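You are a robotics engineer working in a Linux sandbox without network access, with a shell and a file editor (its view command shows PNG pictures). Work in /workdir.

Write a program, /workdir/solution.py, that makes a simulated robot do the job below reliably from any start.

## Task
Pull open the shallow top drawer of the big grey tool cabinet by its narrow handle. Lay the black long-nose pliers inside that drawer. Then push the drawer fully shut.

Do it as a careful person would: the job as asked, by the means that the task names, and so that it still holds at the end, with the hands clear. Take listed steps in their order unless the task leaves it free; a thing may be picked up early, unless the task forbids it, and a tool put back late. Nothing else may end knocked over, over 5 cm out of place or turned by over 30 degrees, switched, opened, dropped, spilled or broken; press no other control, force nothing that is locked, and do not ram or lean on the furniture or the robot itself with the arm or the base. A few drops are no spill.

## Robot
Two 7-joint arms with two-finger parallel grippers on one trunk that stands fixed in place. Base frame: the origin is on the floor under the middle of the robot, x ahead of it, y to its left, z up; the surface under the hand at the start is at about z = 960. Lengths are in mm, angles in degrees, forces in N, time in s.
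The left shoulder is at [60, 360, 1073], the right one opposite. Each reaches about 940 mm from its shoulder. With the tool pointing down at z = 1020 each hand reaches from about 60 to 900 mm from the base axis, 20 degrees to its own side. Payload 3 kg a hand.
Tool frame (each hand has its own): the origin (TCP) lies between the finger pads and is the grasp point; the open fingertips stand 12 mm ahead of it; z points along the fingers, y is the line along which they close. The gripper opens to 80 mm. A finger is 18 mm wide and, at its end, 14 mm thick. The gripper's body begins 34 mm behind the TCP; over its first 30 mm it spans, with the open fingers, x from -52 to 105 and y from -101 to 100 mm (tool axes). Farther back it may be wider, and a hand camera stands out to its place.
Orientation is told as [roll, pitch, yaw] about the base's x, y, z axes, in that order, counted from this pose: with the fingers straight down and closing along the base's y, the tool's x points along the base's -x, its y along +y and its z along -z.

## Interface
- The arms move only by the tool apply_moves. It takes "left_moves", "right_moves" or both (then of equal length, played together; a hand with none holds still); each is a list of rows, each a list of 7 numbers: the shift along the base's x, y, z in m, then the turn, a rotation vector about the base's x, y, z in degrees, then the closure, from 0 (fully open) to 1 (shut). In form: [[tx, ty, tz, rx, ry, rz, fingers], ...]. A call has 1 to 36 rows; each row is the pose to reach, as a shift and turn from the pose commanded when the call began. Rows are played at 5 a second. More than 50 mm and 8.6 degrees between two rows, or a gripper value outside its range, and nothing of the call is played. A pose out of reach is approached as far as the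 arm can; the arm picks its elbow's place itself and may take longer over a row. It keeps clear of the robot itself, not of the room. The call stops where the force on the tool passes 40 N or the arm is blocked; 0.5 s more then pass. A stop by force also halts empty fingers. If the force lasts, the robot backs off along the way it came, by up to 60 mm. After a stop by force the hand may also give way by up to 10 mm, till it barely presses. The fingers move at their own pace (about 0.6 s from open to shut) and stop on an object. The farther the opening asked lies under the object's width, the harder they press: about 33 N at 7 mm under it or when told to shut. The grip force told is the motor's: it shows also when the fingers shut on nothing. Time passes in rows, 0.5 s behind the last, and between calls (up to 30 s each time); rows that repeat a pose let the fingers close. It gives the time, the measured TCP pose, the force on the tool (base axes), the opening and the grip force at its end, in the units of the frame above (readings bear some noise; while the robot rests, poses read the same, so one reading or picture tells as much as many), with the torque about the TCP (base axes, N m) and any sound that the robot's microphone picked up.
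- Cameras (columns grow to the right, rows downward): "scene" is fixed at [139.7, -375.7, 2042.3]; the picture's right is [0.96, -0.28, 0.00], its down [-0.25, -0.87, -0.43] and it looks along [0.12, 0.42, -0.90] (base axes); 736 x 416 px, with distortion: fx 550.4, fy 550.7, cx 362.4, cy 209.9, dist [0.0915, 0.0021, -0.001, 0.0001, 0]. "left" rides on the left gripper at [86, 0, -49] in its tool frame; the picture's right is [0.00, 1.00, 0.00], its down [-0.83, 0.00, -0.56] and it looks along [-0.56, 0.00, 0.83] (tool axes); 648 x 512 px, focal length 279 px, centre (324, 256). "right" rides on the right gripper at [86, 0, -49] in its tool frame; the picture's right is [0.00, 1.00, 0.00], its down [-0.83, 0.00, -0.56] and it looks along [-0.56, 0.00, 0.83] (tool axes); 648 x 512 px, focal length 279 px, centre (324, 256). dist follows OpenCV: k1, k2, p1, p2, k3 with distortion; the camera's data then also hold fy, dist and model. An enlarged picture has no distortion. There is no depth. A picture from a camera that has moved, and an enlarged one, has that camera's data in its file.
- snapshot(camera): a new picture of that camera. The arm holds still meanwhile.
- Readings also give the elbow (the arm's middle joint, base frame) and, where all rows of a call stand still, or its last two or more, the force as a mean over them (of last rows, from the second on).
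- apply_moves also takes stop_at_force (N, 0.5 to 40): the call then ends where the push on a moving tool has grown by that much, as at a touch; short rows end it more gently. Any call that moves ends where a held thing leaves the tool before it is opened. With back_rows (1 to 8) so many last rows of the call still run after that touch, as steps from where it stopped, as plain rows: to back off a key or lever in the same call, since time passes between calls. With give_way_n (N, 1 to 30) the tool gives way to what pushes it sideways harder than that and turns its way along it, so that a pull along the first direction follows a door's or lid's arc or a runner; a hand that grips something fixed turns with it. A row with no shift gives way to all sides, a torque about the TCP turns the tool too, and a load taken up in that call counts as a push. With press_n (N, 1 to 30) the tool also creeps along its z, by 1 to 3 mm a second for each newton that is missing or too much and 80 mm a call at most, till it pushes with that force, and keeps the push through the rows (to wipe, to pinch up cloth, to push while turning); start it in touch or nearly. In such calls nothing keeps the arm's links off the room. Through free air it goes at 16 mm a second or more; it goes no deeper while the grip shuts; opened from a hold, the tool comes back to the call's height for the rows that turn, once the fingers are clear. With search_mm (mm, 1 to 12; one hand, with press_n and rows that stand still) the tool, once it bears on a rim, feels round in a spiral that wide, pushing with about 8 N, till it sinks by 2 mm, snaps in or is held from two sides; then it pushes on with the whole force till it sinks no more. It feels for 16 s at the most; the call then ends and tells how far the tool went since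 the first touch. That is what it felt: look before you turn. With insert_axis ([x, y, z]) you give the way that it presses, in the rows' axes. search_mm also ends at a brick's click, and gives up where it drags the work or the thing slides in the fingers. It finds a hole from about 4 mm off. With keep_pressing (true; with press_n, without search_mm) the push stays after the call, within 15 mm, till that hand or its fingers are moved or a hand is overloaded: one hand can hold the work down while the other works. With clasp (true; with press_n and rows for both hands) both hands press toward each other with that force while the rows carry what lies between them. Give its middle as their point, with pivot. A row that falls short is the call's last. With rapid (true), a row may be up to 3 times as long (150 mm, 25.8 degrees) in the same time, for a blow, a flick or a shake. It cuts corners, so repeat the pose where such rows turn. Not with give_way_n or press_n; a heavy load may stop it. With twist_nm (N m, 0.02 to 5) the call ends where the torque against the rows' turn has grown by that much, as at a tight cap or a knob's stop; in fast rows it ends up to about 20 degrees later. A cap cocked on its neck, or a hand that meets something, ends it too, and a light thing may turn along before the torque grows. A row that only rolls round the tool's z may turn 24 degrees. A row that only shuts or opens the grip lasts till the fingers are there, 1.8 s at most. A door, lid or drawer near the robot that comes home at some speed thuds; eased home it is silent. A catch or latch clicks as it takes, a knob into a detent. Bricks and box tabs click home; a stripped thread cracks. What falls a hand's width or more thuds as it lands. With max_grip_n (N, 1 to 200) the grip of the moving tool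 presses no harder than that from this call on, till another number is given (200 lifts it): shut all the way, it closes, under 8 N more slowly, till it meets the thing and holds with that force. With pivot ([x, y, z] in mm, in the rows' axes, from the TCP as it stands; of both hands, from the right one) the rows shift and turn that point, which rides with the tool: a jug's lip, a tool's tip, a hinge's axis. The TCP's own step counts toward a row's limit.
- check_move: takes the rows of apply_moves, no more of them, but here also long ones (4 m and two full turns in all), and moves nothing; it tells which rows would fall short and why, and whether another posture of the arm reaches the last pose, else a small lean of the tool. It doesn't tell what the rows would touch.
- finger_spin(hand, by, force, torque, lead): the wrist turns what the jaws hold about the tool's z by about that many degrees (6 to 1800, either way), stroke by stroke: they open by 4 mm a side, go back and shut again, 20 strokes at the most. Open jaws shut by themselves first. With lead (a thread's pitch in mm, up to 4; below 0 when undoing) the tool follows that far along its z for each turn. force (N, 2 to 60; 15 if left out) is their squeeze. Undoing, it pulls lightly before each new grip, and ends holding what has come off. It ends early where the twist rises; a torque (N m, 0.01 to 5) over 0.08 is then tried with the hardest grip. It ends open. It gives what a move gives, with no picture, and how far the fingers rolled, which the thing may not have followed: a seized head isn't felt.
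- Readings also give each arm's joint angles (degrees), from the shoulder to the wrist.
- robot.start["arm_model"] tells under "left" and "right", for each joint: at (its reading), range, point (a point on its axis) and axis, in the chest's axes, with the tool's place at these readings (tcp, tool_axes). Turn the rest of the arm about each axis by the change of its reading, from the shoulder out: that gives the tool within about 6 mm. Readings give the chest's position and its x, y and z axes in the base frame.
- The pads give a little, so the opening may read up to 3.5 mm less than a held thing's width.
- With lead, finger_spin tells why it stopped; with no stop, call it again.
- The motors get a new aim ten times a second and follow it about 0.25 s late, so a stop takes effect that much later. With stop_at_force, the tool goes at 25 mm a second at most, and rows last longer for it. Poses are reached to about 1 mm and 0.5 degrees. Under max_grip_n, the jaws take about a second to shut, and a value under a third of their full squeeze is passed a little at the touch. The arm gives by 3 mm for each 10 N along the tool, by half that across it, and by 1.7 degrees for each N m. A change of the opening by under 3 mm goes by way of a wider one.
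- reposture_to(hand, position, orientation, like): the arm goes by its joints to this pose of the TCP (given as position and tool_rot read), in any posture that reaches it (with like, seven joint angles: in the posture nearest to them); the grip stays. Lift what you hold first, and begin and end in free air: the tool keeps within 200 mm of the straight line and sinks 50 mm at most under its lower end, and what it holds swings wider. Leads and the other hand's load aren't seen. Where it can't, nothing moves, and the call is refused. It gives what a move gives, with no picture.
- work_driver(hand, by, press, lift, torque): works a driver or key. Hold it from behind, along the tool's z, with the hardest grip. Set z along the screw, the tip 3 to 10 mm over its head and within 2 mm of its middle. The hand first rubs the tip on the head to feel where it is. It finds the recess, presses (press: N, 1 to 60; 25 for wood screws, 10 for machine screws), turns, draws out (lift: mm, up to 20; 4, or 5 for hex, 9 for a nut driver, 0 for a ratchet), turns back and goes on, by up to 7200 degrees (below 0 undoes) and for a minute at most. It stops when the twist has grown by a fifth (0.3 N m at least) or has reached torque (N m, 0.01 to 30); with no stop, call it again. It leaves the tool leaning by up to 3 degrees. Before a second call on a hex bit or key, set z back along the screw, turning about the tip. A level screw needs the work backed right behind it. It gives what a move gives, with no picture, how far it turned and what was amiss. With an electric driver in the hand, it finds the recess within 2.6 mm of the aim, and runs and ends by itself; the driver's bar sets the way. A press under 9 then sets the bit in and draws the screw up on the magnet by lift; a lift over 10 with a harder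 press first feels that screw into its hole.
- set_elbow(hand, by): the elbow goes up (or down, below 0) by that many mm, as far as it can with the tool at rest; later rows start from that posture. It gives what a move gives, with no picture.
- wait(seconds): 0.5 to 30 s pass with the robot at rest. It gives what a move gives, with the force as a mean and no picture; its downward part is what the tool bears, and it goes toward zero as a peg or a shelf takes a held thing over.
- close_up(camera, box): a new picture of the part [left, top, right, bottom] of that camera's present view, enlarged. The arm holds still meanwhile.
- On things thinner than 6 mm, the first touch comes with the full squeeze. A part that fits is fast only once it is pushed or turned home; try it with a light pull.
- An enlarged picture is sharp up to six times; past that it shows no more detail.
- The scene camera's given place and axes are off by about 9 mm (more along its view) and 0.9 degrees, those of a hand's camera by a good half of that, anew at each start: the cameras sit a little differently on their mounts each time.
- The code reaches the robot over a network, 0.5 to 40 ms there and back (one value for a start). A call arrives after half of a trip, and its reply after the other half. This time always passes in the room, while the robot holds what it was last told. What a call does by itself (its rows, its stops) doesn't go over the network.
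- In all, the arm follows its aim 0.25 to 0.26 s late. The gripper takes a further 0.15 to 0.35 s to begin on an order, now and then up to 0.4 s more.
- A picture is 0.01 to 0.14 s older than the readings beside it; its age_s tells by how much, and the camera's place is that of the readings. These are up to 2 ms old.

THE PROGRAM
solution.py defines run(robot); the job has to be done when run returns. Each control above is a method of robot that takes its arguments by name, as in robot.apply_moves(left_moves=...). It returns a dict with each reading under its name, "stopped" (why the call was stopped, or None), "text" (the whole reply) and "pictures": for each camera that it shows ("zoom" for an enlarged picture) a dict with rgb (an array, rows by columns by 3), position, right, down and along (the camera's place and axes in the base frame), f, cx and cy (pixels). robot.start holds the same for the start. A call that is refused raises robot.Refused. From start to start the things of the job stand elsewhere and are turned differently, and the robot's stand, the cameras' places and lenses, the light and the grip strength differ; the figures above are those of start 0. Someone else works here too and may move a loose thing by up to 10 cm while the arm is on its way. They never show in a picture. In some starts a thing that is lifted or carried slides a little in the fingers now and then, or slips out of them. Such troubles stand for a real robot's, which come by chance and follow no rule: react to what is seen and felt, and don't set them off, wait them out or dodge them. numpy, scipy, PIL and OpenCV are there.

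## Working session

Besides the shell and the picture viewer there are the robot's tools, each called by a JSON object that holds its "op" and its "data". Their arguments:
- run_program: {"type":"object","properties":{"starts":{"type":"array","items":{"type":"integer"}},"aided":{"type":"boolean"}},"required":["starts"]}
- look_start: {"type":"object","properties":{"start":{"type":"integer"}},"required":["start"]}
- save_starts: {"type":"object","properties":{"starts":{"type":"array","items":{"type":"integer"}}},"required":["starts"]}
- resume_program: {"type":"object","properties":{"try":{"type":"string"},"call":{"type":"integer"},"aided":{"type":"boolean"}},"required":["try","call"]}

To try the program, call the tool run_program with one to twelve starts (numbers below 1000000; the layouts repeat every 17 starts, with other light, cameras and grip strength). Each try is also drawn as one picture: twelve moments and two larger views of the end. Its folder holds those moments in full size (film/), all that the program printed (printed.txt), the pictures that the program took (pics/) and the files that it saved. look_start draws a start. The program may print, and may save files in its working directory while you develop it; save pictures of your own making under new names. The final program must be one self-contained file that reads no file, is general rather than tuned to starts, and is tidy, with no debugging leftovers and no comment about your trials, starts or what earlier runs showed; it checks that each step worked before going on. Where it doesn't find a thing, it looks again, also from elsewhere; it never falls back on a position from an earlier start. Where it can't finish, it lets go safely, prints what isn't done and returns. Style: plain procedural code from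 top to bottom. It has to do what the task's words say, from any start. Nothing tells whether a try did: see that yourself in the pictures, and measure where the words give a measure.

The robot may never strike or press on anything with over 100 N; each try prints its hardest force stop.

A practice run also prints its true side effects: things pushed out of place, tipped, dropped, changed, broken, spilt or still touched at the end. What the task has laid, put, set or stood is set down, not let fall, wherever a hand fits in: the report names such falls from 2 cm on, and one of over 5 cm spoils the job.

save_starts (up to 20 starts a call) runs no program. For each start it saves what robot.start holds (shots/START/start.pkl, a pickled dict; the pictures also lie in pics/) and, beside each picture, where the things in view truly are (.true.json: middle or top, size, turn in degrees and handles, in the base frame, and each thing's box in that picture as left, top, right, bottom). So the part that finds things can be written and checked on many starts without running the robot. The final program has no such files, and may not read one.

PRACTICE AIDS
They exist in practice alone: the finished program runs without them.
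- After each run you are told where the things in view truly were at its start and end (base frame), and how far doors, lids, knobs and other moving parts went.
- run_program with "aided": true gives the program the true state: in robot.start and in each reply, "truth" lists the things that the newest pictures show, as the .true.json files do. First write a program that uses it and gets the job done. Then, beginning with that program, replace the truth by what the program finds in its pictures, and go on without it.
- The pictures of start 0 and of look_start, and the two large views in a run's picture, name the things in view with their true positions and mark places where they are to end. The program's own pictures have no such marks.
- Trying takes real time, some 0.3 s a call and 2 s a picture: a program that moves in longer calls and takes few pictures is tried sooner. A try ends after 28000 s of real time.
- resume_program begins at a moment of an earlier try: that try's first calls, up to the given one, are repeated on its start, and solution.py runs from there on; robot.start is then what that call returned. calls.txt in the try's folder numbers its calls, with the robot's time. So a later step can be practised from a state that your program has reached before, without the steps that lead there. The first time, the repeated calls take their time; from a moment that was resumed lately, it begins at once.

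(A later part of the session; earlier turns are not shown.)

```bash
cd /workdir && cat src/a_head.py src/b_see.py
```

```text
"""Open the tool cabinet's top drawer, lay the long-nose pliers in it and shut it again.

Lengths are in mm and angles in degrees. A tool pose is a position and [roll, pitch, yaw].
The cabinet's own frame has its origin on the floor under the middle of the shut handle's
front face, with x into the cabinet and y to the left.
"""
import itertools

import cv2
import numpy as np
from scipy import ndimage, optimize, spatial
from scipy.spatial.transform import Rotation

# The robot.
DOWN = np.diag([-1.0, 1.0, -1.0])
SIDE = {"left": 1.0, "right": -1.0}
SHOULDER = {"left": np.array([60.0, 360.0, 1073.0]), "right": np.array([60.0, -360.0, 1073.0])}
FULL_GAP = 80.0
# The black pad's outline as the hand camera sees it: tool x, outward from its face, tool z.
PAD = np.array([[9, 9.9, 11.4], [9, -0.6, 11.4], [-2, -0.9, 11.9], [-7, -0.4, 8.0],
                [-9, 1.2, 3.4], [-9, 0.9, -3.9], [-9, 9.4, -4.1], [9, 9.4, -4.3]])

# The cabinet.
MAT_Z, RIM_Z, HANDLE_Z, FLOOR_Z, WALL_Z = 960.0, 968.0, 916.0, 852.0, 928.0
MAT_FRONT, MAT_BACK, MAT_HALF = 43.5, 480.5, 328.0
FACE_X, INSIDE_X, INSIDE_HALF, HANDLE_HALF, LIP_HEIGHT = 35.0, 52.0, 296.0, 290.0, 24.0

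# One half of the pliers, as lines about the rivet with the nose along x.
PLIERS_HALF = [
    [(-10, 11), (-22, 15)],
    [(-22, 19), (-40, 24), (-60, 27.5), (-80, 29), (-100, 28.3), (-120, 25.5), (-126, 19.5),
     (-120, 13.5), (-100, 15), (-80, 16), (-60, 14), (-40, 9.5), (-26, 6), (-22, 19)],
    [(-24, 7.5), (-10, 4.5)],
    [(-6, -10.5), (0, -11.3), (13, -11.5), (52, -1.5)],
    [(14, -1.5), (15, -7.5), (30, -4.5)],
    [(3.6, 0), (2.5, 2.5), (0, 3.6), (-2.5, 2.5), (-3.6, 0)],
]
PLIERS_MIDDLE = 6.5
PLIERS_SEEN = 0.52
# Places to pinch the pliers: along them, across them, width there, cost.
LIFT_SPOTS = [(-22, 0, 43, 0.0), (-2, 0, 23, 0.4), (-30, 0, 47, 0.5)]
DRAG_SPOTS = [(-22, 0, 43, 0.0), (0, 0, 23, 0.0), (26, 0, 20, 0.2), (-60, 0, 57, 0.2), (-104, 0, 58, 0.3),
              (-88, 22.5, 13, 0.6), (-88, -22.5, 13, 0.6)]
CARRY_Z, HIGH_Z = 1070.0, 1130.0


# ---------------------------------------------------------------- geometry

def turn_z(yaw):
    return Rotation.from_euler("z", yaw, degrees=True).as_matrix()


def tool_axes(angles):
    return Rotation.from_euler("xyz", angles, degrees=True).as_matrix() @ DOWN


def wrap(angle):
    return (angle + 180.0) % 360.0 - 180.0


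def frame(origin, yaw):
    return {"origin": np.array(origin, float), "yaw": float(yaw), "axes": turn_z(yaw)}


def to_base(place, points):
    return np.asarray(points, float) @ place["axes"].T + place["origin"]


def to_local(place, points):
    return (np.asarray(points, float) - place["origin"]) @ place["axes"]


def grid(xs, ys, z):
    return np.stack(np.broadcast_arrays(xs[:, None], ys[None, :], float(z)), -1)


def along_line(corners, spacing):
    """Evenly spread points on a polyline, and the line's direction at each."""
    points, directions = [], []
    corners = np.asarray(corners, float)
    for a, b in zip(corners[:-1], corners[1:]):
        length = np.linalg.norm(b - a)
        n = max(1, round(length / spacing))
        points += [a + (b - a) * (k + 0.5) / n for k in range(n)]
        directions += [(b - a) / length] * n
    return np.array(points), np.array(directions)


def pliers_half(side, yaw, spacing=3.0):
    """Outline of one half of the pliers: points and directions as complex numbers."""
    lines = [along_line(line, spacing) for line in PLIERS_HALF]
    turn = np.exp(1j * np.radians(yaw))
    return [np.vstack(part) @ [1, side * 1j] * turn for part in zip(*lines)]


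def pliers_outline(yaw, spread, spacing=3.0):
    halves = [pliers_half(side, yaw - side * spread / 2, spacing) for side in (1, -1)]
    return [np.concatenate(part) for part in zip(*halves)]


def pliers_points(pliers):
    flat = pliers_outline(0.0, pliers["spread"], 4.0)[0]
    return to_base(pliers, np.c_[flat.real, flat.imag, np.zeros(len(flat))])


# ---------------------------------------------------------------- pictures

def project(view, points):
    ray = np.asarray(points, float) - view["position"]
    depth = np.maximum(ray @ view["along"], 1.0)
    return np.stack([view["cx"] + view["f"] * (ray @ view["right"]) / depth,
                     view["cy"] + view["f"] * (ray @ view["down"]) / depth], -1)


def sample(image, pixels):
    pixels = pixels.astype(np.float32)
    return cv2.remap(image, pixels[..., 0], pixels[..., 1], cv2.INTER_LINEAR)


def log_grey(rgb):
    return np.log(rgb.astype(np.float32).mean(2) + 8.0)


def camera_error(picture, position, angles, gap):
    """How far the hand camera sits from its given place, in its own axes, by the pads it sees."""
    grey = cv2.GaussianBlur(log_grey(picture["rgb"]), (0, 0), 0.8)
    axes = np.array([picture["right"], picture["down"], picture["along"]])
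    outline = along_line(np.vstack([PAD, PAD[:1]]), 1.5)[0] + [0, gap / 2, 0]
    pads = np.array([outline * [1, -1, 1], outline]) @ tool_axes(angles).T + position
    flat = project(picture, pads)
    step = np.roll(flat, -1, 1) - np.roll(flat, 1, 1)
    outward = step[..., ::-1] * [1, -1] / np.linalg.norm(step, axis=2, keepdims=True)
    outward *= np.sign(((flat - flat.mean(1, keepdims=True)) * outward).sum((1, 2)))[:, None, None]
    pads, outward = (pads.reshape(-1, 3) - picture["position"]) @ axes.T, outward.reshape(-1, 2)
    best = np.zeros(3)
    for reach, spacing, width in ((15, 1.25, 3.5), (2, 0.4, 1.8), (0.6, 0.15, 1.2)):
        steps = np.arange(-reach, reach + 1e-6, spacing)
        trials = best + np.array(list(itertools.product(steps, repeat=3)))
        seen = pads - trials[:, None]
        pixels = seen[..., :2] / seen[..., 2:] * picture["f"] + [picture["cx"], picture["cy"]]
        rise = sample(grey, pixels + width * outward) - sample(grey, pixels - width * outward)
        scores = np.tanh(rise / 0.7).mean(1)
        best = trials[scores.argmax()]
    return best, float(scores.max())


def make_view(picture, error, position, angles, gap):
    """A picture with the camera's place corrected and the hand's own fingers masked out."""
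    view = dict(picture, grey=log_grey(picture["rgb"]))
    view["position"] = picture["position"] + error @ [picture["right"], picture["down"], picture["along"]]
    view["clear"] = np.zeros(view["grey"].shape, np.float32)
    view["clear"][2:-2, 2:-2] = 1.0
    parts = [itertools.product((-20, 20), (-90, 90), (-32,))]
    for side in (1, -1):
        tip = itertools.product((-10, 10), (side * (gap / 2 - 1.5), side * (gap / 2 + 16)), (13, -10))
        root = itertools.product((-12, 12), (side * (gap / 2 + 4), side * (gap / 2 + 28)), (-34,))
        parts.append([*tip, *root])
    for part in parts:
        pixels = project(view, np.array(list(part), float) @ tool_axes(angles).T + position)
        cv2.fillConvexPoly(view["clear"], cv2.convexHull(pixels.astype(np.int32)), 0.0)
    return view


def flatten(view, points):
    """The view's log brightness at these points, and where it shows them."""
    pixels = project(view, points)
    return sample(view["grey"], pixels), sample(view["clear"], pixels) > 0.99


def mat_scores(views, poses, width):
    """How well a dark mat inside a bright rim fits the views, for cabinet poses (x, y, yaw)."""
    corners = [(MAT_FRONT, -MAT_HALF), (MAT_BACK, -MAT_HALF), (MAT_BACK, MAT_HALF), (MAT_FRONT, MAT_HALF)]
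    points, directions = along_line(corners + corners[:1], 22.0)
    points, outward = points @ [1, 1j], directions @ [1, 1j] * -1j
    turn, shift = np.exp(1j * np.radians(poses[:, 2:])), poses[:, :1] + 1j * poses[:, 1:2]
    total, count = 0.0, 0.0
    for view in views:
        rings = [(points + side * width * outward) * turn + shift for side in (1, -1)]
        (outer, a), (inner, b) = [
            flatten(view, np.stack(np.broadcast_arrays(ring.real, ring.imag, RIM_Z), -1)) for ring in rings]
        total = total + (np.tanh((outer - inner) / 0.8) * (a & b)).sum(1)
        count = count + (a & b).sum(1)
    return total / np.maximum(count, 0.5 * len(points) * len(views))


def find_cabinet(views):
    """The cabinet's frame from the mat on its top, or None."""
    coarse = np.array(list(itertools.product(range(300, 800, 16), range(-700, 700, 16), range(-24, 25, 4))), float)
    scores = np.concatenate([mat_scores(views, part, 14.0) for part in np.array_split(coarse, 8)])
    results = []
    for best in coarse[np.argsort(-scores)[:4]]:
        for spacing, width in ((5.0, 8.0), (2.0, 4.0), (0.6, 2.5)):
            trials = best + np.array(list(itertools.product(range(-4, 5), repeat=3))) * [spacing, spacing, spacing / 6]
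            scores = mat_scores(views, trials, width)
            best = trials[scores.argmax()]
        results.append((float(scores.max()), *best))
    score, x, y, yaw = max(results)
    return dict(frame([x, y, 0.0], yaw), score=score) if score > 0.3 else None


def edge_field(view, points, blur):
    """Edge directions on a grid of points, as doubled angles whose size saturates with contrast."""
    grey, seen = flatten(view, points)
    slope = ndimage.gaussian_filter(grey, blur, order=(1, 0)) + 1j * ndimage.gaussian_filter(grey, blur, order=(0, 1))
    seen = ndimage.binary_erosion(seen, iterations=2)
    power = np.abs(slope) ** 2
    floor = 3.0 * np.median(power[seen]) + 2e-5 if seen.any() else 1.0
    return (-slope ** 2 / (power + floor) * seen).astype(np.complex64), seen


def outline_score(field, seen, points, directions):
    """How well outline points (complex, in cells of the field) lie along its edges."""
    cells = np.array([points.real, points.imag])
    fit = (ndimage.map_coordinates(field, cells, order=1) * np.conj(directions) ** 2).real
    visible = ndimage.map_coordinates(seen, cells, order=0)
    return fit.sum() / max(visible.sum(), 0.7 * len(points))


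def refine_pliers(view, guess):
    """The pliers' pose that fits the view best near a guess, with its score."""
    points = to_base(guess, grid(np.arange(-165.0, 90), np.arange(-90.0, 90), 0))
    best = np.array([0.0, 0.0, 0.0, guess["spread"]])
    for blur, size in ((2.2, 3.0), (1.0, 1.0)):
        field, seen = edge_field(view, points, blur)

        def misfit(x):
            outline, directions = pliers_outline(x[2], np.clip(x[3], 0, 30))
            return -outline_score(field, seen, outline + complex(165 + x[0], 90 + x[1]), directions)

        simplex = best + np.vstack([np.zeros(4), size * np.eye(4)])
        fit = optimize.minimize(misfit, best, method="Nelder-Mead",
                                options={"initial_simplex": simplex, "xatol": 0.15, "fatol": 1e-3})
        best = fit.x
    found = frame(to_base(guess, [best[0], best[1], 0]), wrap(guess["yaw"] + best[2]))
    return dict(found, spread=float(np.clip(best[3], 0, 30)), score=-float(fit.fun))


def search_pliers(view, place, x_range, y_range, z, yaws=range(0, 360, 3)):
    """The best fit of the pliers with their rivet in a rectangle of the frame `place`."""
    cell, border, bins = 2.0, 68, 16
    xs, ys = [np.arange(low - border * cell, high + border * cell, cell) for low, high in (x_range, y_range)]
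    field, _ = edge_field(view, to_base(place, grid(xs, ys, z)), 0.9)
    responses = [cv2.GaussianBlur((field * np.exp(-2j * np.pi * k / bins)).real.astype(np.float32), (0, 0), 0.7)
                 for k in range(bins)]
    rows, columns = len(xs) - 2 * border, len(ys) - 2 * border
    halves = {}

    def half_score(side, yaw):
        if (side, yaw % 360) not in halves:
            points, directions = pliers_half(side, yaw, 6.0)
            total = np.zeros((rows, columns), np.float32)
            for point, direction in zip(points / cell + border * (1 + 1j), directions):
                i, j = round(point.real), round(point.imag)
                total += responses[round(np.angle(direction) / np.pi * bins) % bins][i:i + rows, j:j + columns]
            halves[side, yaw % 360] = total / len(points)
        return halves[side, yaw % 360]

    peaks = []
    for yaw, spread in itertools.product(yaws, range(0, 31, 3)):
        scores = half_score(1, yaw) + half_score(-1, yaw + spread)
        i, j = np.unravel_index(scores.argmax(), scores.shape)
        peaks.append((scores[i, j] - 0.002 * spread, xs[i + border], ys[j + border], yaw + spread / 2, spread))
    guesses = []
    for _, x, y, yaw, spread in sorted(peaks, reverse=True):
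        guess = dict(frame(to_base(place, [x, y, z]), place["yaw"] + yaw), spread=spread)
        if len(guesses) < 3 and all(np.linalg.norm(guess["origin"] - other["origin"]) > 8 for other in guesses):
            guesses.append(guess)
    return max((refine_pliers(view, guess) for guess in guesses), key=lambda found: found["score"])


def without_pliers(view, pliers):
    """Where the view shows something other than the fingers and the pliers."""
    clear = view["clear"].copy()
    if pliers is not None:
        points = pliers_points(pliers)
        spread = np.vstack([points + [x, y, z] for x, y, z in itertools.product((-5, 5), repeat=3)])
        cv2.fillConvexPoly(clear, cv2.convexHull(project(view, spread).astype(np.int32)), 0.0)
    return clear


def standing_on_mat(views, cabinet, pliers):
    """Points that fill the tall things on the mat: what no view shows to be bare mat."""
    xs, ys = np.arange(MAT_FRONT, MAT_BACK, 5.0), np.arange(-MAT_HALF, MAT_HALF, 5.0)
    rim = to_base(cabinet, list(itertools.product((MAT_FRONT + 5, MAT_BACK - 12), (10 - MAT_HALF, MAT_HALF - 10), (RIM_Z,))))
    masks = []
    for view in views:
        on_mat = np.zeros(view["grey"].shape, np.float32)
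        cv2.fillConvexPoly(on_mat, cv2.convexHull(project(view, rim).astype(np.int32)), 1.0)
        rgb = cv2.GaussianBlur(view["rgb"], (0, 0), 1.0).astype(np.float32) + 8.0
        known = on_mat * without_pliers(view, pliers) > 0
        if not known.any():
            continue
        grey = rgb.mean(2)
        bare = np.median(rgb[known & (grey <= np.percentile(grey[known], 65))], 0)
        ratio = np.log(rgb / bare)
        thing = (ratio.mean(2) > 0.42) | (np.ptp(ratio, axis=2) > 0.35)
        thing = ndimage.binary_dilation(ndimage.binary_closing(thing & known, iterations=3))
        masks.append((view, (thing & known).astype(np.float32), (~thing & known).astype(np.float32)))
    top = np.zeros((len(xs), len(ys)))
    for z in (995.0, 1005.0, 1015.0, 1025.0, 1035.0):
        points = to_base(cabinet, grid(xs, ys, z))
        shown, free = np.zeros(top.shape, bool), np.zeros(top.shape, bool)
        for view, thing, bare in masks:
            pixels = project(view, points)
            shown |= sample(thing, pixels) > 0.5
            free |= sample(bare, pixels) > 0.5
        top[ndimage.binary_opening(shown & ~free, np.ones((2, 2)))] = z + 5.0
    return columns(cabinet, xs, ys, top, MAT_Z)


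def lying_in_drawer(view, cabinet, opening, pliers):
    """Points that fill the tools on the open drawer's floor."""
    xs, ys = np.arange(INSIDE_X + 12 - opening, FACE_X, 2.0), np.arange(25 - INSIDE_HALF, INSIDE_HALF - 25, 2.0)
    pixels = project(view, to_base(cabinet, grid(xs, ys, FLOOR_Z + 14)))
    known = sample(without_pliers(view, pliers), pixels) > 0.99
    colour = np.log(cv2.medianBlur(sample(view["rgb"], pixels), 3) + 8.0)
    ratio = colour - ndimage.median_filter(colour, size=(1, 61, 1), mode="reflect")
    thing = (np.abs(ratio.mean(2)) > 0.2) | (np.ptp(ratio, axis=2) > 0.25)
    thing = ndimage.binary_opening(thing & ndimage.binary_erosion(known, iterations=2), np.ones((2, 2)))
    labels, count = ndimage.label(ndimage.binary_closing(thing, iterations=3))
    large = np.isin(labels, 1 + np.flatnonzero(ndimage.sum(thing, labels, range(1, count + 1)) > 40))
    top = np.where(large, FLOOR_Z + 32, 0.0)
    return columns(cabinet, xs[::2], ys[::2], top[::2, ::2], FLOOR_Z)


def columns(place, xs, ys, top, floor):
    """Points on the top and the sides of a height map."""
    points = [grid(xs, ys, 0)[top > 0] + top[top > 0][:, None] * [0, 0, 1]]
    for z in np.arange(floor + 4, top.max(), 12.0):
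        filled = top > z
        points.append(grid(xs, ys, z)[filled & ~ndimage.binary_erosion(filled)])
    return to_base(place, np.vstack(points))
```

```bash
cd /workdir && cat src/c_plan.py src/z_dev.py
```

```text
# ---------------------------------------------------------------- room for the hand

def cabinet_points(cabinet, opening):
    """Points on the mat's rim, the wall behind, the cabinet's face and the open drawer's walls."""
    front, half = INSIDE_X - opening, INSIDE_HALF
    lines = []
    for grow in (0, 9):
        a, b, c = MAT_FRONT - grow, MAT_BACK + grow, MAT_HALF + grow
        lines.append(([(a, -c), (b, -c), (b, c), (a, c), (a, -c)], (MAT_Z + 2, RIM_Z), 4.0))
    lines.append(([(MAT_BACK + 20, -450), (MAT_BACK + 20, 450)], np.arange(MAT_Z, 1250, 25), 20.0))
    lines.append(([(FACE_X, -half), (FACE_X, half)], (WALL_Z, WALL_Z + 18), 8.0))
    lines.append(([(FACE_X, -half), (front, -half), (front, half), (FACE_X, half)], np.linspace(FLOOR_Z + 4, WALL_Z, 5), 8.0))
    lines.append(([(-opening, -half), (-opening, half)], (WALL_Z,), 8.0))
    points = []
    for corners, heights, spacing in lines:
        flat = along_line(corners, spacing)[0]
        points += [np.c_[flat, np.full(len(flat), z)] for z in heights]
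    return to_base(cabinet, np.vstack(points))


def unwrap_yaw(hand, position, yaw):
    """The same yaw, counted so that turning to it stays within the wrist's range."""
    reach = position - SHOULDER[hand]
    middle = np.degrees(np.arctan2(reach[1], reach[0])) - 45.0 * SIDE[hand]
    return middle + wrap(yaw - middle)


def wrist_centre(hand, position, axes):
    flange = position - 207.0 * axes[:, 2]
    inward = SHOULDER[hand] - flange
    inward = inward - (inward @ axes[:, 2]) * axes[:, 2]
    return flange + 88.0 * inward / np.linalg.norm(inward)


def spare_reach(hand, position, axes):
    """How much farther the arm could stretch at this pose; negative where it can't take it."""
    wrist = wrist_centre(hand, position, axes)
    inward = (wrist - position) @ axes
    roll = wrap(SIDE[hand] * np.degrees(np.arctan2(inward[1], inward[0])) + 45.0)
    return 719.0 - np.linalg.norm(wrist - SHOULDER[hand]) if abs(roll) < 152 else -1.0


def box_distance(points, boxes):
    if len(points) == 0:
        return 100.0
    beyond = [np.maximum(np.maximum(np.subtract(low, points), np.subtract(points, high)), 0) for low, high in boxes]
    return float(np.sqrt(min((part ** 2).sum(1).min() for part in beyond)))


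def finger_room(points, position, axes, gap):
    """The open fingers' distance from these points."""
    near = points[np.abs(points - position).max(1) < 110]
    local = (near - position) @ axes
    local[:, 1] = np.abs(local[:, 1])
    return box_distance(local, [((-9, gap / 2, -9), (9, gap / 2 + 14, 12)), ((-11, gap / 2, -34), (11, gap / 2 + 26, -12))])


def body_room(points, hand, position, axes):
    """The distance of the gripper's body, its camera and the wrist from these points."""
    near = points[(np.abs(points - position).max(1) < 380) & (points[:, 2] > position[2] - 20)]
    room = box_distance((near - position) @ axes, [
        ((-36, -104, -100), (36, 104, -34)), ((66, -22, -70), (105, 22, -30)),
        ((30, -12, -110), (80, 12, -55)), ((-50, -92, -260), (50, 92, -100))])
    wrist = wrist_centre(hand, position, axes)
    for centre in (wrist, wrist + 0.15 * (SHOULDER[hand] - wrist)):
        room = min(room, np.linalg.norm(near - centre, axis=1).min(initial=500.0) - 72.0)
    return room


def flat_room(tree, points):
    return float(tree.query(points[:, :2])[0].min())


def pinch_pose(pliers, hand, spot, flip, pitch, skew):
    """The tool pose that pinches a spot of the pliers with the fingertips just above the surface."""
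    swing = turn_z(-np.sign(spot[1]) * pliers["spread"] / 2)
    position = to_base(pliers, swing @ [spot[0], spot[1], 0])
    position[2] += 12 * np.cos(np.radians(pitch)) + 9 * abs(np.sin(np.radians(pitch))) + 1.5 - PLIERS_MIDDLE
    yaw = pliers["yaw"] - np.sign(spot[1]) * pliers["spread"] / 2 + flip + skew
    return position, np.array([0.0, pitch, unwrap_yaw(hand, position, yaw)])


def pinches(pliers, hands, obstacles, spots, pitches, skews=(0,), margin=0.0):
    """The ways to pinch the pliers that are in reach and touch nothing else, the best first."""
    outline = pliers_points(pliers)
    around = np.vstack([obstacles[np.abs(obstacles - pliers["origin"]).max(1) < 230], outline])
    found = []
    for hand, spot, flip, pitch, skew in itertools.product(hands, spots, (0, 180), pitches, skews):
        position, angles = pinch_pose(pliers, hand, spot, flip, pitch, skew)
        axes = tool_axes(angles)
        reach = min(spare_reach(hand, position, axes), spare_reach(hand, position + [0, 0, 70], axes))
        if reach < 6 + 3 * margin:
            continue
        gaps = [min(spot[2] + extra, FULL_GAP) for extra in (12, 18, 26, 36)]
        fingers, gap = max((min(finger_room(around, position, axes, gap), 10.0), -gap) for gap in gaps)
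        if fingers < 4 + margin / 2:
            continue
        body = body_room(obstacles, hand, position, axes)
        if body < 10 + margin:
            continue
        turned = abs(angles[2] - unwrap_yaw(hand, position, 0.0)) / 400
        cost = (spot[3] + abs(pitch) / 45 + abs(skew) / 25 + turned + (10 - fingers) / 5
                + max(0.0, 28 - body) / 10 + max(0.0, 30 - reach) / 20)
        found.append({"cost": cost, "hand": hand, "how": (spot, flip, pitch, skew), "gap": -gap,
                      "position": position, "angles": angles})
    return sorted(found, key=lambda pinch: pinch["cost"])


def lifting_pinches(pliers, hands, obstacles, cabinet, pitches=(0, -10, 10, -18, 20), margin=0.0):
    """Pinches near the pliers' balance point; none while they lie partly under the cabinet's top."""
    if pliers["origin"][2] < WALL_Z and to_local(cabinet, pliers_points(pliers))[:, 0].max() > FACE_X - 6:
        return []
    return pinches(pliers, hands, obstacles, LIFT_SPOTS, pitches, margin=margin)


def plan_drag(pliers, hands, obstacles, cabinet):
    """A pinch and a level shift that bring the pliers to where they can be lifted, or None."""
    options = pinches(pliers, SIDE, obstacles, DRAG_SPOTS, (0, -18, 15, 26, 35, 42), (0, -25, 25))
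    if not options:
        return None
    floor, outline = pliers["origin"][2] - PLIERS_MIDDLE, pliers_points(pliers)
    tree = spatial.cKDTree(obstacles[np.abs(obstacles[:, 2] - floor) < 12][:, :2])
    tight = min(flat_room(tree, outline) - 1.0, 5.0)
    shifts = sorted(itertools.product(range(-240, 241, 15), range(-150, 151, 15), (0,)), key=np.linalg.norm)
    for margin in (10.0, 5.0):
        for shift in np.array(shifts[1:], float):
            path = [shift * part for part in np.linspace(0, 1, 2 + int(np.linalg.norm(shift) / 5))[1:]]
            if flat_room(tree, outline + shift) < 14 or any(flat_room(tree, outline + step) < tight for step in path):
                continue
            if not lifting_pinches(dict(pliers, origin=pliers["origin"] + shift), hands, obstacles, cabinet, (0,), margin):
                continue
            for pinch in options[:12]:
                hand, axes = pinch["hand"], tool_axes(pinch["angles"])
                if all(spare_reach(hand, pinch["position"] + step, axes) > 5
                       and body_room(obstacles, hand, pinch["position"] + step, axes) > 10
                       and finger_room(obstacles, pinch["position"] + step, axes, pinch["gap"]) > 3
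                       for step in path[::-3]):
                    return dict(pinch, shift=shift)
    return None


def plan_laying(pinch, held, cabinet, opening, obstacles, avoid=()):
    """The tool pose that lays the held outline (tool axes) on the freest floor of the drawer, or None."""
    hand, pitch = pinch["hand"], pinch["angles"][1]
    low = obstacles[obstacles[:, 2] < WALL_Z + 1]
    tree = spatial.cKDTree(low[:, :2])
    z = FLOOR_Z + pinch["height"]
    options = []
    for turn in (0, 180):
        axes = tool_axes([0, pitch, cabinet["yaw"] + turn])
        for x, y in itertools.product(np.arange(INSIDE_X + 60 - opening, FACE_X - 60, 6.0), range(-190, 191, 10)):
            position = to_base(cabinet, [x, y, z])
            if any(np.linalg.norm((position - other)[:2]) < 50 for other in avoid):
                continue
            room = flat_room(tree, held @ axes.T + position)
            angles = np.array([0.0, pitch, unwrap_yaw(hand, position, cabinet["yaw"] + turn)])
            cost = (-min(room, 40.0) + abs(position[1] - pinch["position"][1]) / 25
                    + abs(angles[2] - pinch["angles"][2]) / 30)
            if room > 8 and min(spare_reach(hand, position + [0, 0, up], axes) for up in (0, 200)) > 20:
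                options.append((cost, position, angles, axes))
    best = None
    for cost, position, angles, axes in sorted(options, key=lambda option: option[0]):
        if best is not None and cost > best[0]:
            break
        room = min(body_room(obstacles, hand, position, axes), finger_room(low, position, axes, pinch["gap"]) + 4)
        cost += 2 * max(0.0, 22 - room)
        if room > 8 and (best is None or cost < best[0]):
            best = (cost, position, angles)
    return None if best is None else best[1:]


def crossing_point(cabinet, start, goal, obstacles):
    """Where to carry the pliers over the cabinet's front edge so that they pass over nothing tall."""
    tall = obstacles[(obstacles[:, 2] > RIM_Z + 10) & (to_local(cabinet, obstacles)[:, 0] < MAT_BACK)]
    tree = spatial.cKDTree(np.vstack([tall[:, :2], [[1e4, 1e4]]]))
    options = []
    for y in range(-270, 271, 15):
        point = np.append(to_base(cabinet, [to_local(cabinet, goal)[0] + 60, y, 0])[:2], CARRY_Z)
        room = flat_room(tree, np.linspace(start, point, 40))
        length = np.linalg.norm((point - start)[:2]) + np.linalg.norm((goal - point)[:2])
        options.append((length - 4 * min(room, 70.0), point))
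    return min(options, key=lambda option: option[0])[1]


import pickle as _pk
_log = open("log.txt", "w")
np.set_printoptions(suppress=True, precision=1, linewidth=200)
_depth = [0]
def _fmt(v):
        if "robot" in v: return "bot"
        if "rgb" in v: return "view"
        return "{" + ", ".join(f"{k}:{_fmt(x)}" for k, x in v.items() if k != "axes") + "}"
    if isinstance(v, np.ndarray): return str(v) if v.size < 8 else f"arr{v.shape}"
    if isinstance(v, (list, tuple)): return "[" + ", ".join(_fmt(x) for x in v[:3 if v and isinstance(v[0], dict) else 5]) + "]"
    if isinstance(v, float): return f"{v:.2f}"
    return str(v)
def _trace(name, dump=False):
    f = globals()[name]
    def g(*a, **k):
        _depth[0] += 1
        try: r = f(*a, **k)
        finally: _depth[0] -= 1
        if not (name == "lifting_pinches" and len(a) > 4):
            print("  " * _depth[0] + f"*{name} -> {_fmt(r)}", file=_log, flush=True)
        if dump:
            _n[0] += 1
            strip = lambda v: {k: x for k, x in v.items() if k != "grey"} if isinstance(v, dict) else [strip(x) for x in v] if isinstance(v, list) else v
            _pk.dump(([strip(x) for x in a], r), open(f"{_n[0]:02d}_{name}.pkl", "wb"))
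        return r
    globals()[name] = g
_n = [0]
for _x in ("camera_error", "search_mat", "search_drawer", "search_near", "lifting_pinches", "plan_drag", "plan_laying", "crossing_point",
           "touch_handle", "open_drawer", "feel_down", "take_pliers", "lay_in_drawer", "find_pliers"):
    _trace(_x)
for _x in ("find_cabinet", "standing_on_mat", "lying_in_drawer"):
    _trace(_x, True)
_play = play
def play(bot, hand, rows, **o):
    r = _play(bot, hand, rows, **o); n = bot["now"]
    extra = [l for l in n["text"].split("\n") if not l.startswith(("left_", "right_", "chest", "time", "left joints", "right joints"))]
    print(f"      {n['time']} {hand[0]} n{len(rows)} {n[hand+'_position']} {n[hand+'_tool_rot']} F{n[hand+'_wrist_force']} g{n[hand+'_finger_gap']} q{np.round(n[hand+'_joint angles']).astype(int)} {[e[:150] for e in extra] or ''}", file=_log, flush=True)
    return r
_look = look
def look(bot, hand):
    rb = bot["robot"]
    class W:
        def snapshot(s, camera):
            r = rb.snapshot(camera=camera)
            t = {x["name"]: x for x in r.get("truth", [])}
            if "long-nose pliers" in t:
                p = t["long-nose pliers"]; h = t.get("pliers handle", {})
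                print(f"  #truth {p['centre']} yaw {p['yaw']} tilt {p['tilt']} pivot {h.get('pivot')} open {h.get('now')}", file=_log)
            return r
    return _look(dict(bot, robot=W()), hand)
```

```bash
cd /workdir && cat src/d_job.py
```

```text
# ---------------------------------------------------------------- moving and looking

def pose(bot, hand):
    position, angles = np.array(bot["now"][hand + "_position"]), np.array(bot["now"][hand + "_tool_rot"])
    angles[2] = unwrap_yaw(hand, position, angles[2])
    return position, angles


def finger_gap(bot, hand):
    return bot["now"][hand + "_finger_gap"]


def play(bot, hand, rows, **options):
    """Plays rows of shift (mm) and turn with the present closure; tells why they stopped, if they did."""
    rows = [[*(float(v) / 1000 for v in shift), *map(float, turn), bot["closure"][hand]] for shift, turn in rows]
    bot["now"] = bot["robot"].apply_moves(**{hand + "_moves": rows}, **options)
    return bot["now"]["stopped"]


def set_fingers(bot, hand, gap, rows=1):
    bot["closure"][hand] = float(np.clip(1 - gap / FULL_GAP, 0, 1))
    play(bot, hand, [(np.zeros(3), np.zeros(3))] * rows)


def slide(bot, hand, shift, step, **options):
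    """Shifts the tool from where it is told to be, by `step` a row."""
    count = max(1, int(np.ceil(np.linalg.norm(shift) / step)))
    for done in range(0, count, 36):
        rows = [(np.multiply(shift, (k + 1) / count), np.zeros(3)) for k in range(min(36, count - done))]
        if play(bot, hand, rows, **options):
            return True
    return False


def path_poses(start, poses, step):
    path = [start]
    for position, angles in poses:
        first, turn = path[-1]
        count = int(max(np.linalg.norm(position - first) / step, np.abs(np.subtract(angles, turn)).sum() / 8.0)) + 1
        path += zip(np.linspace(first, position, count + 1)[1:], np.linspace(turn, angles, count + 1)[1:])
    return path


def rows_from(path):
    first, axes = path[0][0], tool_axes(path[0][1])
    return [(position - first, Rotation.from_matrix(tool_axes(angles) @ axes.T).as_rotvec(degrees=True))
            for position, angles in path[1:]]


def move(bot, hand, *poses, step=40.0):
    """Moves through the poses in free air; tells whether the last one was reached."""
    path = path_poses(pose(bot, hand), poses, step)
    for first in range(0, len(path) - 1, 21):
        part = path[first:first + 22]
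        stopped = play(bot, hand, rows_from(part))
        position, angles = pose(bot, hand)
        if stopped or np.linalg.norm(position - part[-1][0]) > 8 or np.abs(wrap(angles - part[-1][1])).max() > 5:
            return False
    return True


def travel(bot, hand, *poses, step=40.0):
    if not move(bot, hand, *poses, step=step):
        raise RuntimeError(f"the {hand} hand did not get to {np.round(poses[-1][0])}")


def rise(bot, hand, z=HIGH_Z):
    position = pose(bot, hand)[0]
    if position[2] < z - 5:
        slide(bot, hand, [0, 0, z - position[2]], 30.0)


def rest_pose(hand):
    return np.array([400.0, 360.0 * SIDE[hand], 1350.0]), np.zeros(3)


def rest(bot, hand):
    """Takes the hand up and out of the other's way, with its elbow above the arm."""
    position, angles = pose(bot, hand)
    if np.linalg.norm(position - rest_pose(hand)[0]) > 20 or np.abs(angles).max() > 30:
        rise(bot, hand)
        move(bot, hand, rest_pose(hand))
    straighten_arm(bot, hand)


def straighten_arm(bot, hand):
    """High in free air, brings an arm whose elbow has swung aside back to its upright posture."""
    if abs(bot["now"][hand + "_joint angles"][2]) > 45:
        position, angles = pose(bot, hand)
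        try:
            bot["now"] = bot["robot"].reposture_to(hand=hand, position=position.tolist(), orientation=wrap(angles).tolist(),
                                                   like=bot["robot"].start[hand + "_joint angles"])
        except bot["robot"].Refused:
            bot["now"] = bot["robot"].set_elbow(hand=hand, by=150)


def look(bot, hand):
    picture = bot["robot"].snapshot(camera=hand)["pictures"][hand]
    state = (*pose(bot, hand), finger_gap(bot, hand))
    if hand not in bot["camera"]:
        bot["camera"][hand] = camera_error(picture, *state)[0]
    return make_view(picture, bot["camera"][hand], *state)


def within_reach(hand, position, angles):
    position = np.array(position, float)
    for _ in range(60):
        if spare_reach(hand, position, tool_axes(angles)) > 20:
            break
        position[:2] += 0.015 * (SHOULDER[hand] - position)[:2]
    return position


def look_from(bot, hand, position, pitch=0.0):
    angles = np.array([0.0, pitch, 0.0])
    bot["closure"][hand] = 0.0
    rise(bot, hand)
    move(bot, hand, (within_reach(hand, position, angles), angles))
    return look(bot, hand)


def nearest_hand(point):
    return min(SIDE, key=lambda hand: np.linalg.norm(point - SHOULDER[hand]))


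# ---------------------------------------------------------------- the cabinet and its drawer

def survey(bot):
    """Finds the cabinet, and roughly the pliers. The pitch sets the pads against the light wall."""
    views = []
    for x, left_y, right_y in ((400, 50, -360), (330, 300, -100), (520, 150, -360)):
        spots = {"left": [x, left_y, 1350], "right": [x, right_y, 1350]}
        order = sorted(SIDE, key=lambda hand: -SIDE[hand] * (spots[hand][1] - pose(bot, hand)[0][1]))
        views += [look_from(bot, hand, spots[hand], -15.0) for hand in order]
        cabinet = find_cabinet(views)
        if cabinet is not None:
            pliers = max((search_mat(view, cabinet) for view in views), key=lambda found: found["score"])
            return cabinet, pliers["origin"] if pliers["score"] > 0.45 else to_base(cabinet, [260, 0, MAT_Z])
    raise RuntimeError("the tool cabinet was not found")


def handle_approach(cabinet):
    """The hand for the handle, its place along the handle and its level pose, fingers closing upright.

    The arm comes across from its own side, which leaves its wrist room in front of the trunk.
    """
    hand = "left" if cabinet["origin"][1] < 0 else "right"
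    wanted = to_local(cabinet, [cabinet["origin"][0], -120 * SIDE[hand], 0])[1]
    y = float(np.clip(wanted, 35 - HANDLE_HALF, HANDLE_HALF - 35))
    slant = float(np.clip((y - wanted) / 4, -22, 22))
    tip = 12 * np.cos(np.radians(slant)) + 9 * abs(np.sin(np.radians(slant)))
    return {"hand": hand, "y": y, "tip": tip, "angles": np.array([90 * SIDE[hand], 0, cabinet["yaw"] + slant - 90 * SIDE[hand]])}


def handle_way(cabinet, grip, opening):
    """Poses from high above the drawer down to just in front of its handle."""
    y, inward = grip["y"], 30 * SIDE[grip["hand"]]
    spots = [(-95, y + inward, 1130), (min(-opening - 25, -70), y, 1060), (-opening - 36, y, 1000), (-opening - 36, y, HANDLE_Z)]
    return [(to_base(cabinet, spot), grip["angles"]) for spot in spots]


def go_to_handle(bot, cabinet, grip, opening):
    hand = grip["hand"]
    rest(bot, other_hand(hand))
    rise(bot, hand)
    travel(bot, hand, turning_pose(cabinet, hand))
    straighten_arm(bot, hand)
    bot["closure"][hand] = 1.0
    travel(bot, hand, *handle_way(cabinet, grip, opening))


def leave_handle(bot, cabinet, grip, opening):
    hand = grip["hand"]
    travel(bot, hand, *handle_way(cabinet, grip, opening)[::-1], turning_pose(cabinet, hand))
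    straighten_arm(bot, hand)


def turning_pose(cabinet, hand):
    return np.array([cabinet["origin"][0] - 40, 50 * SIDE[hand], 1250.0]), np.zeros(3)


def other_hand(hand):
    return "right" if hand == "left" else "left"


def handle_x(bot, cabinet, grip):
    """Where the handle's face is in the cabinet's frame, if the fingertips are on it."""
    return to_local(cabinet, pose(bot, grip["hand"])[0])[0] + grip["tip"]


def touch_handle(bot, cabinet, grip, limit):
    """Feels forward with shut fingers; tells where the handle's face is."""
    distance = limit - handle_x(bot, cabinet, grip)
    if not slide(bot, grip["hand"], cabinet["axes"][:, 0] * distance, 2.0, stop_at_force=3):
        raise RuntimeError("the drawer's handle was not felt where it was seen")
    return handle_x(bot, cabinet, grip)


def open_drawer(bot, cabinet, grip):
    """Pinches the handle and pulls; tells how far the drawer is open. Sets the cabinet's frame by touch."""
    hand, inward = grip["hand"], cabinet["axes"][:, 0]
    go_to_handle(bot, cabinet, grip, 0.0)
    cabinet["origin"] = cabinet["origin"] + inward * touch_handle(bot, cabinet, grip, 16.0)
    wanted, opening = min(290.0, cabinet["origin"][0] - 180.0), 0.0
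    for _ in range(4):
        slide(bot, hand, -10 * inward, 10.0)
        set_fingers(bot, hand, 62)
        target = to_base(cabinet, [3 - opening, grip["y"], HANDLE_Z])
        slide(bot, hand, target - pose(bot, hand)[0], 5.0, stop_at_force=8)
        set_fingers(bot, hand, 0, 3)
        start = to_local(cabinet, pose(bot, hand)[0])[0]
        if abs(finger_gap(bot, hand) - LIP_HEIGHT) < 5 and not slide(bot, hand, -20 * inward, 4.0, give_way_n=6):
            slide(bot, hand, (opening + 20 - wanted) * inward, 14.0, give_way_n=6)
        held = abs(finger_gap(bot, hand) - LIP_HEIGHT) < 5
        opening += start - to_local(cabinet, pose(bot, hand)[0])[0]
        set_fingers(bot, hand, 62)
        slide(bot, hand, -36 * inward, 18.0)
        if held and opening > wanted - 25:
            leave_handle(bot, cabinet, grip, opening)
            return opening
        set_fingers(bot, hand, 0)
        opening = -touch_handle(bot, cabinet, grip, 16.0)
    slide(bot, hand, -30 * inward, 15.0)
    raise RuntimeError("the drawer would not come open")


def shut_drawer(bot, cabinet, grip, opening):
    """Pushes the handle home with shut fingers, and feels again whether it stays there."""
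    hand, inward = grip["hand"], cabinet["axes"][:, 0]
    go_to_handle(bot, cabinet, grip, opening)
    opening = -touch_handle(bot, cabinet, grip, 16.0)
    for force in (20, 28, 35):
        if opening > 45:
            slide(bot, hand, 12 * inward, 4.0)
            slide(bot, hand, (opening - 12 - 30) * inward, 12.0)
        slide(bot, hand, (12 - handle_x(bot, cabinet, grip)) * inward, 2.0, stop_at_force=force)
        slide(bot, hand, -14 * inward, 7.0)
        opening = -touch_handle(bot, cabinet, grip, 16.0)
        if opening < 1.5:
            break
    slide(bot, hand, -20 * inward, 10.0)
    leave_handle(bot, cabinet, grip, max(opening, 0.0))
    if opening >= 1.5:
        raise RuntimeError(f"the drawer stays {opening:.0f} mm open")


# ---------------------------------------------------------------- the pliers

def search_mat(view, cabinet):
    return search_pliers(view, cabinet, (MAT_FRONT, MAT_BACK), (-MAT_HALF, MAT_HALF), MAT_Z + PLIERS_MIDDLE)


def search_drawer(view, cabinet, opening):
    return search_pliers(view, cabinet, (INSIDE_X - opening, FACE_X + 60), (-INSIDE_HALF, INSIDE_HALF), FLOOR_Z + PLIERS_MIDDLE)


def look_into_drawer(bot, hand, cabinet, opening, y):
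    return look_from(bot, hand, to_base(cabinet, [INSIDE_X + 170 - opening, np.clip(y, -200, 200), 1150]), 10.0)


def find_pliers(bot, cabinet, opening, hint):
    """Looks at the drawer and the mat, first around the hint. Gives the pliers and all that is in the way."""
    for spot in [hint] + [to_base(cabinet, [x, y, MAT_Z]) for x, y in ((200, 220), (330, 60), (200, -150))]:
        hand = nearest_hand(spot)
        rest(bot, other_hand(hand))
        x, y, _ = to_local(cabinet, spot)
        inside = look_into_drawer(bot, hand, cabinet, opening, y - 110 * SIDE[hand] if x > 0 else y)
        far = within_reach(hand, to_base(cabinet, [max(x, 150) + 90, y + 20 * SIDE[hand], 1190]), np.zeros(3))
        views = [look_from(bot, hand, place) for place in (far - [180, 90 * SIDE[hand], 0], far)]
        sightings = [search_mat(view, cabinet) for view in views] + [search_drawer(inside, cabinet, opening)]
        best = int(np.argmax([found["score"] for found in sightings]))
        pliers = sightings[best]
        if pliers["score"] > PLIERS_SEEN:
            if best == 0:
                pliers = max(pliers, refine_pliers(views[1], pliers), key=lambda found: found["score"])
            obstacles = [cabinet_points(cabinet, opening), standing_on_mat(views + [inside], cabinet, pliers),
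                         lying_in_drawer(inside, cabinet, opening, pliers)]
            return pliers, np.vstack(obstacles)
    raise RuntimeError("the pliers were not found")


def search_near(view, pliers):
    return search_pliers(view, pliers, (-24, 24), (-24, 24), 0.0, range(-24, 16, 3))


def feel_down(bot, hand, z):
    """Lowers the tool gently to a touch, at most to 6 mm under z; tells how far above z it touched, or None."""
    for lowest, step in ((z + 12, 5.0), (z - 6, 2.0)):
        drop = pose(bot, hand)[0][2] - lowest
        if drop > 0 and slide(bot, hand, [0, 0, -drop], step, stop_at_force=3):
            return pose(bot, hand)[0][2] - z
    return None


def take_pliers(bot, pinch, pliers):
    """Goes over the pliers, looks again and pinches them. Gives their pose as pinched, or None."""
    hand, angles, spot = pinch["hand"], pinch["angles"], pinch["how"][0]
    rest(bot, other_hand(hand))
    rise(bot, hand)
    over = np.append(pinch["position"][:2], HIGH_Z - 20)
    bot["closure"][hand] = 0.0
    if not move(bot, hand, (within_reach(hand, over + [0, 0, 20], angles), angles), (pinch["position"] + [0, 0, 75], angles)):
        return None
    seen = search_near(look(bot, hand), pliers)
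    if (seen["score"] < PLIERS_SEEN or np.linalg.norm(seen["origin"] - pliers["origin"]) > 12
            or abs(wrap(seen["yaw"] - pliers["yaw"])) > 6):
        return None
    position, angles = pinch_pose(seen, hand, *pinch["how"])
    bot["closure"][hand] = 1 - pinch["gap"] / FULL_GAP
    if not move(bot, hand, (position + [0, 0, 45], angles), step=8.0):
        return None
    slide(bot, hand, np.append((position - pose(bot, hand)[0])[:2], -10.0), 10.0)
    touch = feel_down(bot, hand, position[2] - 1.5)
    if touch is None or abs(touch) > 4:
        return None
    slide(bot, hand, [0, 0, 1.5], 2.0)
    set_fingers(bot, hand, 0, 3)
    if not -14 < finger_gap(bot, hand) - spot[2] < 8 or finger_gap(bot, hand) < 6:
        set_fingers(bot, hand, pinch["gap"])
        return None
    bot["holding"] = hand
    return seen


def holds(bot, hand):
    return finger_gap(bot, hand) > 8


def let_go(bot, hand):
    set_fingers(bot, hand, min(finger_gap(bot, hand) + 16, FULL_GAP))
    bot["holding"] = None
    slide(bot, hand, [0, 0, 30], 10.0)


def carry(bot, hand, *poses):
    """Moves the held pliers through the poses; tells whether they are still held."""
    arrived = move(bot, hand, *poses, step=25.0)
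    if not holds(bot, hand):
        bot["holding"] = None
        return False
    if not arrived:
        travel(bot, hand, poses[-1], step=25.0)
    return holds(bot, hand)


def lay_in_drawer(bot, pinch, pliers, cabinet, opening, obstacles):
    """Carries the pinched pliers to a free place in the drawer. Gives their pose once they are set down there."""
    hand = pinch["hand"]
    start, angles = pose(bot, hand)
    axes = tool_axes(angles)
    held = (pliers_points(dict(pliers, spread=0.0)) - start) @ axes
    pinch = dict(pinch, height=start[2] - pliers["origin"][2] + PLIERS_MIDDLE)
    tried = []
    for _ in range(3):
        laying = plan_laying(pinch, held, cabinet, opening, obstacles, tried)
        if laying is None:
            break
        goal, turned = laying
        here, facing = pose(bot, hand)
        way = [(np.append(here[:2], CARRY_Z), facing)]
        if to_local(cabinet, here)[0] > FACE_X:
            way.append((crossing_point(cabinet, here, goal, obstacles), turned))
        way += [(np.append(goal[:2], CARRY_Z - 20), turned), (goal + [0, 0, 135], turned)]
        if not all(carry(bot, hand, spot) for spot in way):
            return None
        touch = feel_down(bot, hand, goal[2] - 1.5)
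        if not holds(bot, hand):
            return None
        if touch is not None and touch < 8:
            position = pose(bot, hand)[0]
            let_go(bot, hand)
            origin = tool_axes(turned) @ ((pliers["origin"] - start) @ axes) + position
            return dict(frame([*origin[:2], FLOOR_Z + PLIERS_MIDDLE], pliers["yaw"] + turned[2] - angles[2]), spread=0.0)
        tried.append(goal)
    raise RuntimeError("no free place for the pliers was found in the drawer")


def stow_pliers(bot, cabinet, opening, hint):
    """Fetches the pliers from wherever they are until they are seen lying in the drawer."""
    hands = [hand for hand in SIDE if abs(to_local(cabinet, SHOULDER[hand])[1]) < 700]
    for _ in range(12):
        pliers, obstacles = find_pliers(bot, cabinet, opening, hint)
        hint = pliers["origin"]
        options = lifting_pinches(pliers, hands, obstacles, cabinet)
        pinch = options[0] if options else plan_drag(pliers, hands, obstacles, cabinet)
        if pinch is None:
            if pliers["origin"][2] < WALL_Z:
                print("The pliers slipped into the drawer, and the hand has no room to lay them anew.")
                return
            raise RuntimeError("the hand has no room to take the pliers")
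        hand = pinch["hand"]
        pliers = take_pliers(bot, pinch, pliers)
        if pliers is None:
            continue
        if "shift" in pinch:
            slide(bot, hand, pinch["shift"], 8.0)
            let_go(bot, hand)
            hint = hint + pinch["shift"]
            continue
        laid = lay_in_drawer(bot, pinch, pliers, cabinet, opening, obstacles)
        bot["holding"] = None
        if laid is None:
            print("The pliers slipped out of the fingers; looking for them.")
            hint = pose(bot, hand)[0]
            continue
        hint = laid["origin"]
        view = look_into_drawer(bot, hand, cabinet, opening, to_local(cabinet, hint)[1])
        if search_drawer(view, cabinet, opening)["score"] > PLIERS_SEEN:
            return
    raise RuntimeError("the pliers could not be brought into the drawer")


def stand_down(bot):
    """Sets down what is held, opens the hands and takes them up and away."""
    hand = bot["holding"]
    if hand is not None and holds(bot, hand) and feel_down(bot, hand, FLOOR_Z + 12) is not None:
        let_go(bot, hand)
    for hand in SIDE:
        position, angles = pose(bot, hand)
        if abs(angles[0]) > 45 and position[2] < RIM_Z:
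            set_fingers(bot, hand, 62)
            slide(bot, hand, -30 * tool_axes(angles)[:, 2], 15.0)
        rest(bot, hand)


def run(robot):
    bot = {"robot": robot, "now": robot.start, "closure": {"left": 0.0, "right": 0.0}, "camera": {}, "holding": None}
    to_do = ["open the top drawer", "lay the pliers in it", "shut the drawer"]
    try:
        cabinet, hint = survey(bot)
        grip = handle_approach(cabinet)
        opening = open_drawer(bot, cabinet, grip)
        to_do.pop(0)
        stow_pliers(bot, cabinet, opening, hint)
        to_do.pop(0)
        shut_drawer(bot, cabinet, grip, opening)
        print("Done: the pliers lie in the top drawer and it is shut.")
    except (RuntimeError, robot.Refused) as trouble:
        print(f"Stopped because {trouble}. Not done: {', '.join(to_do)}.")
        try:
            stand_down(bot)
        except robot.Refused as refusal:
            print(f"The hands could not be taken clear: {refusal}")
```

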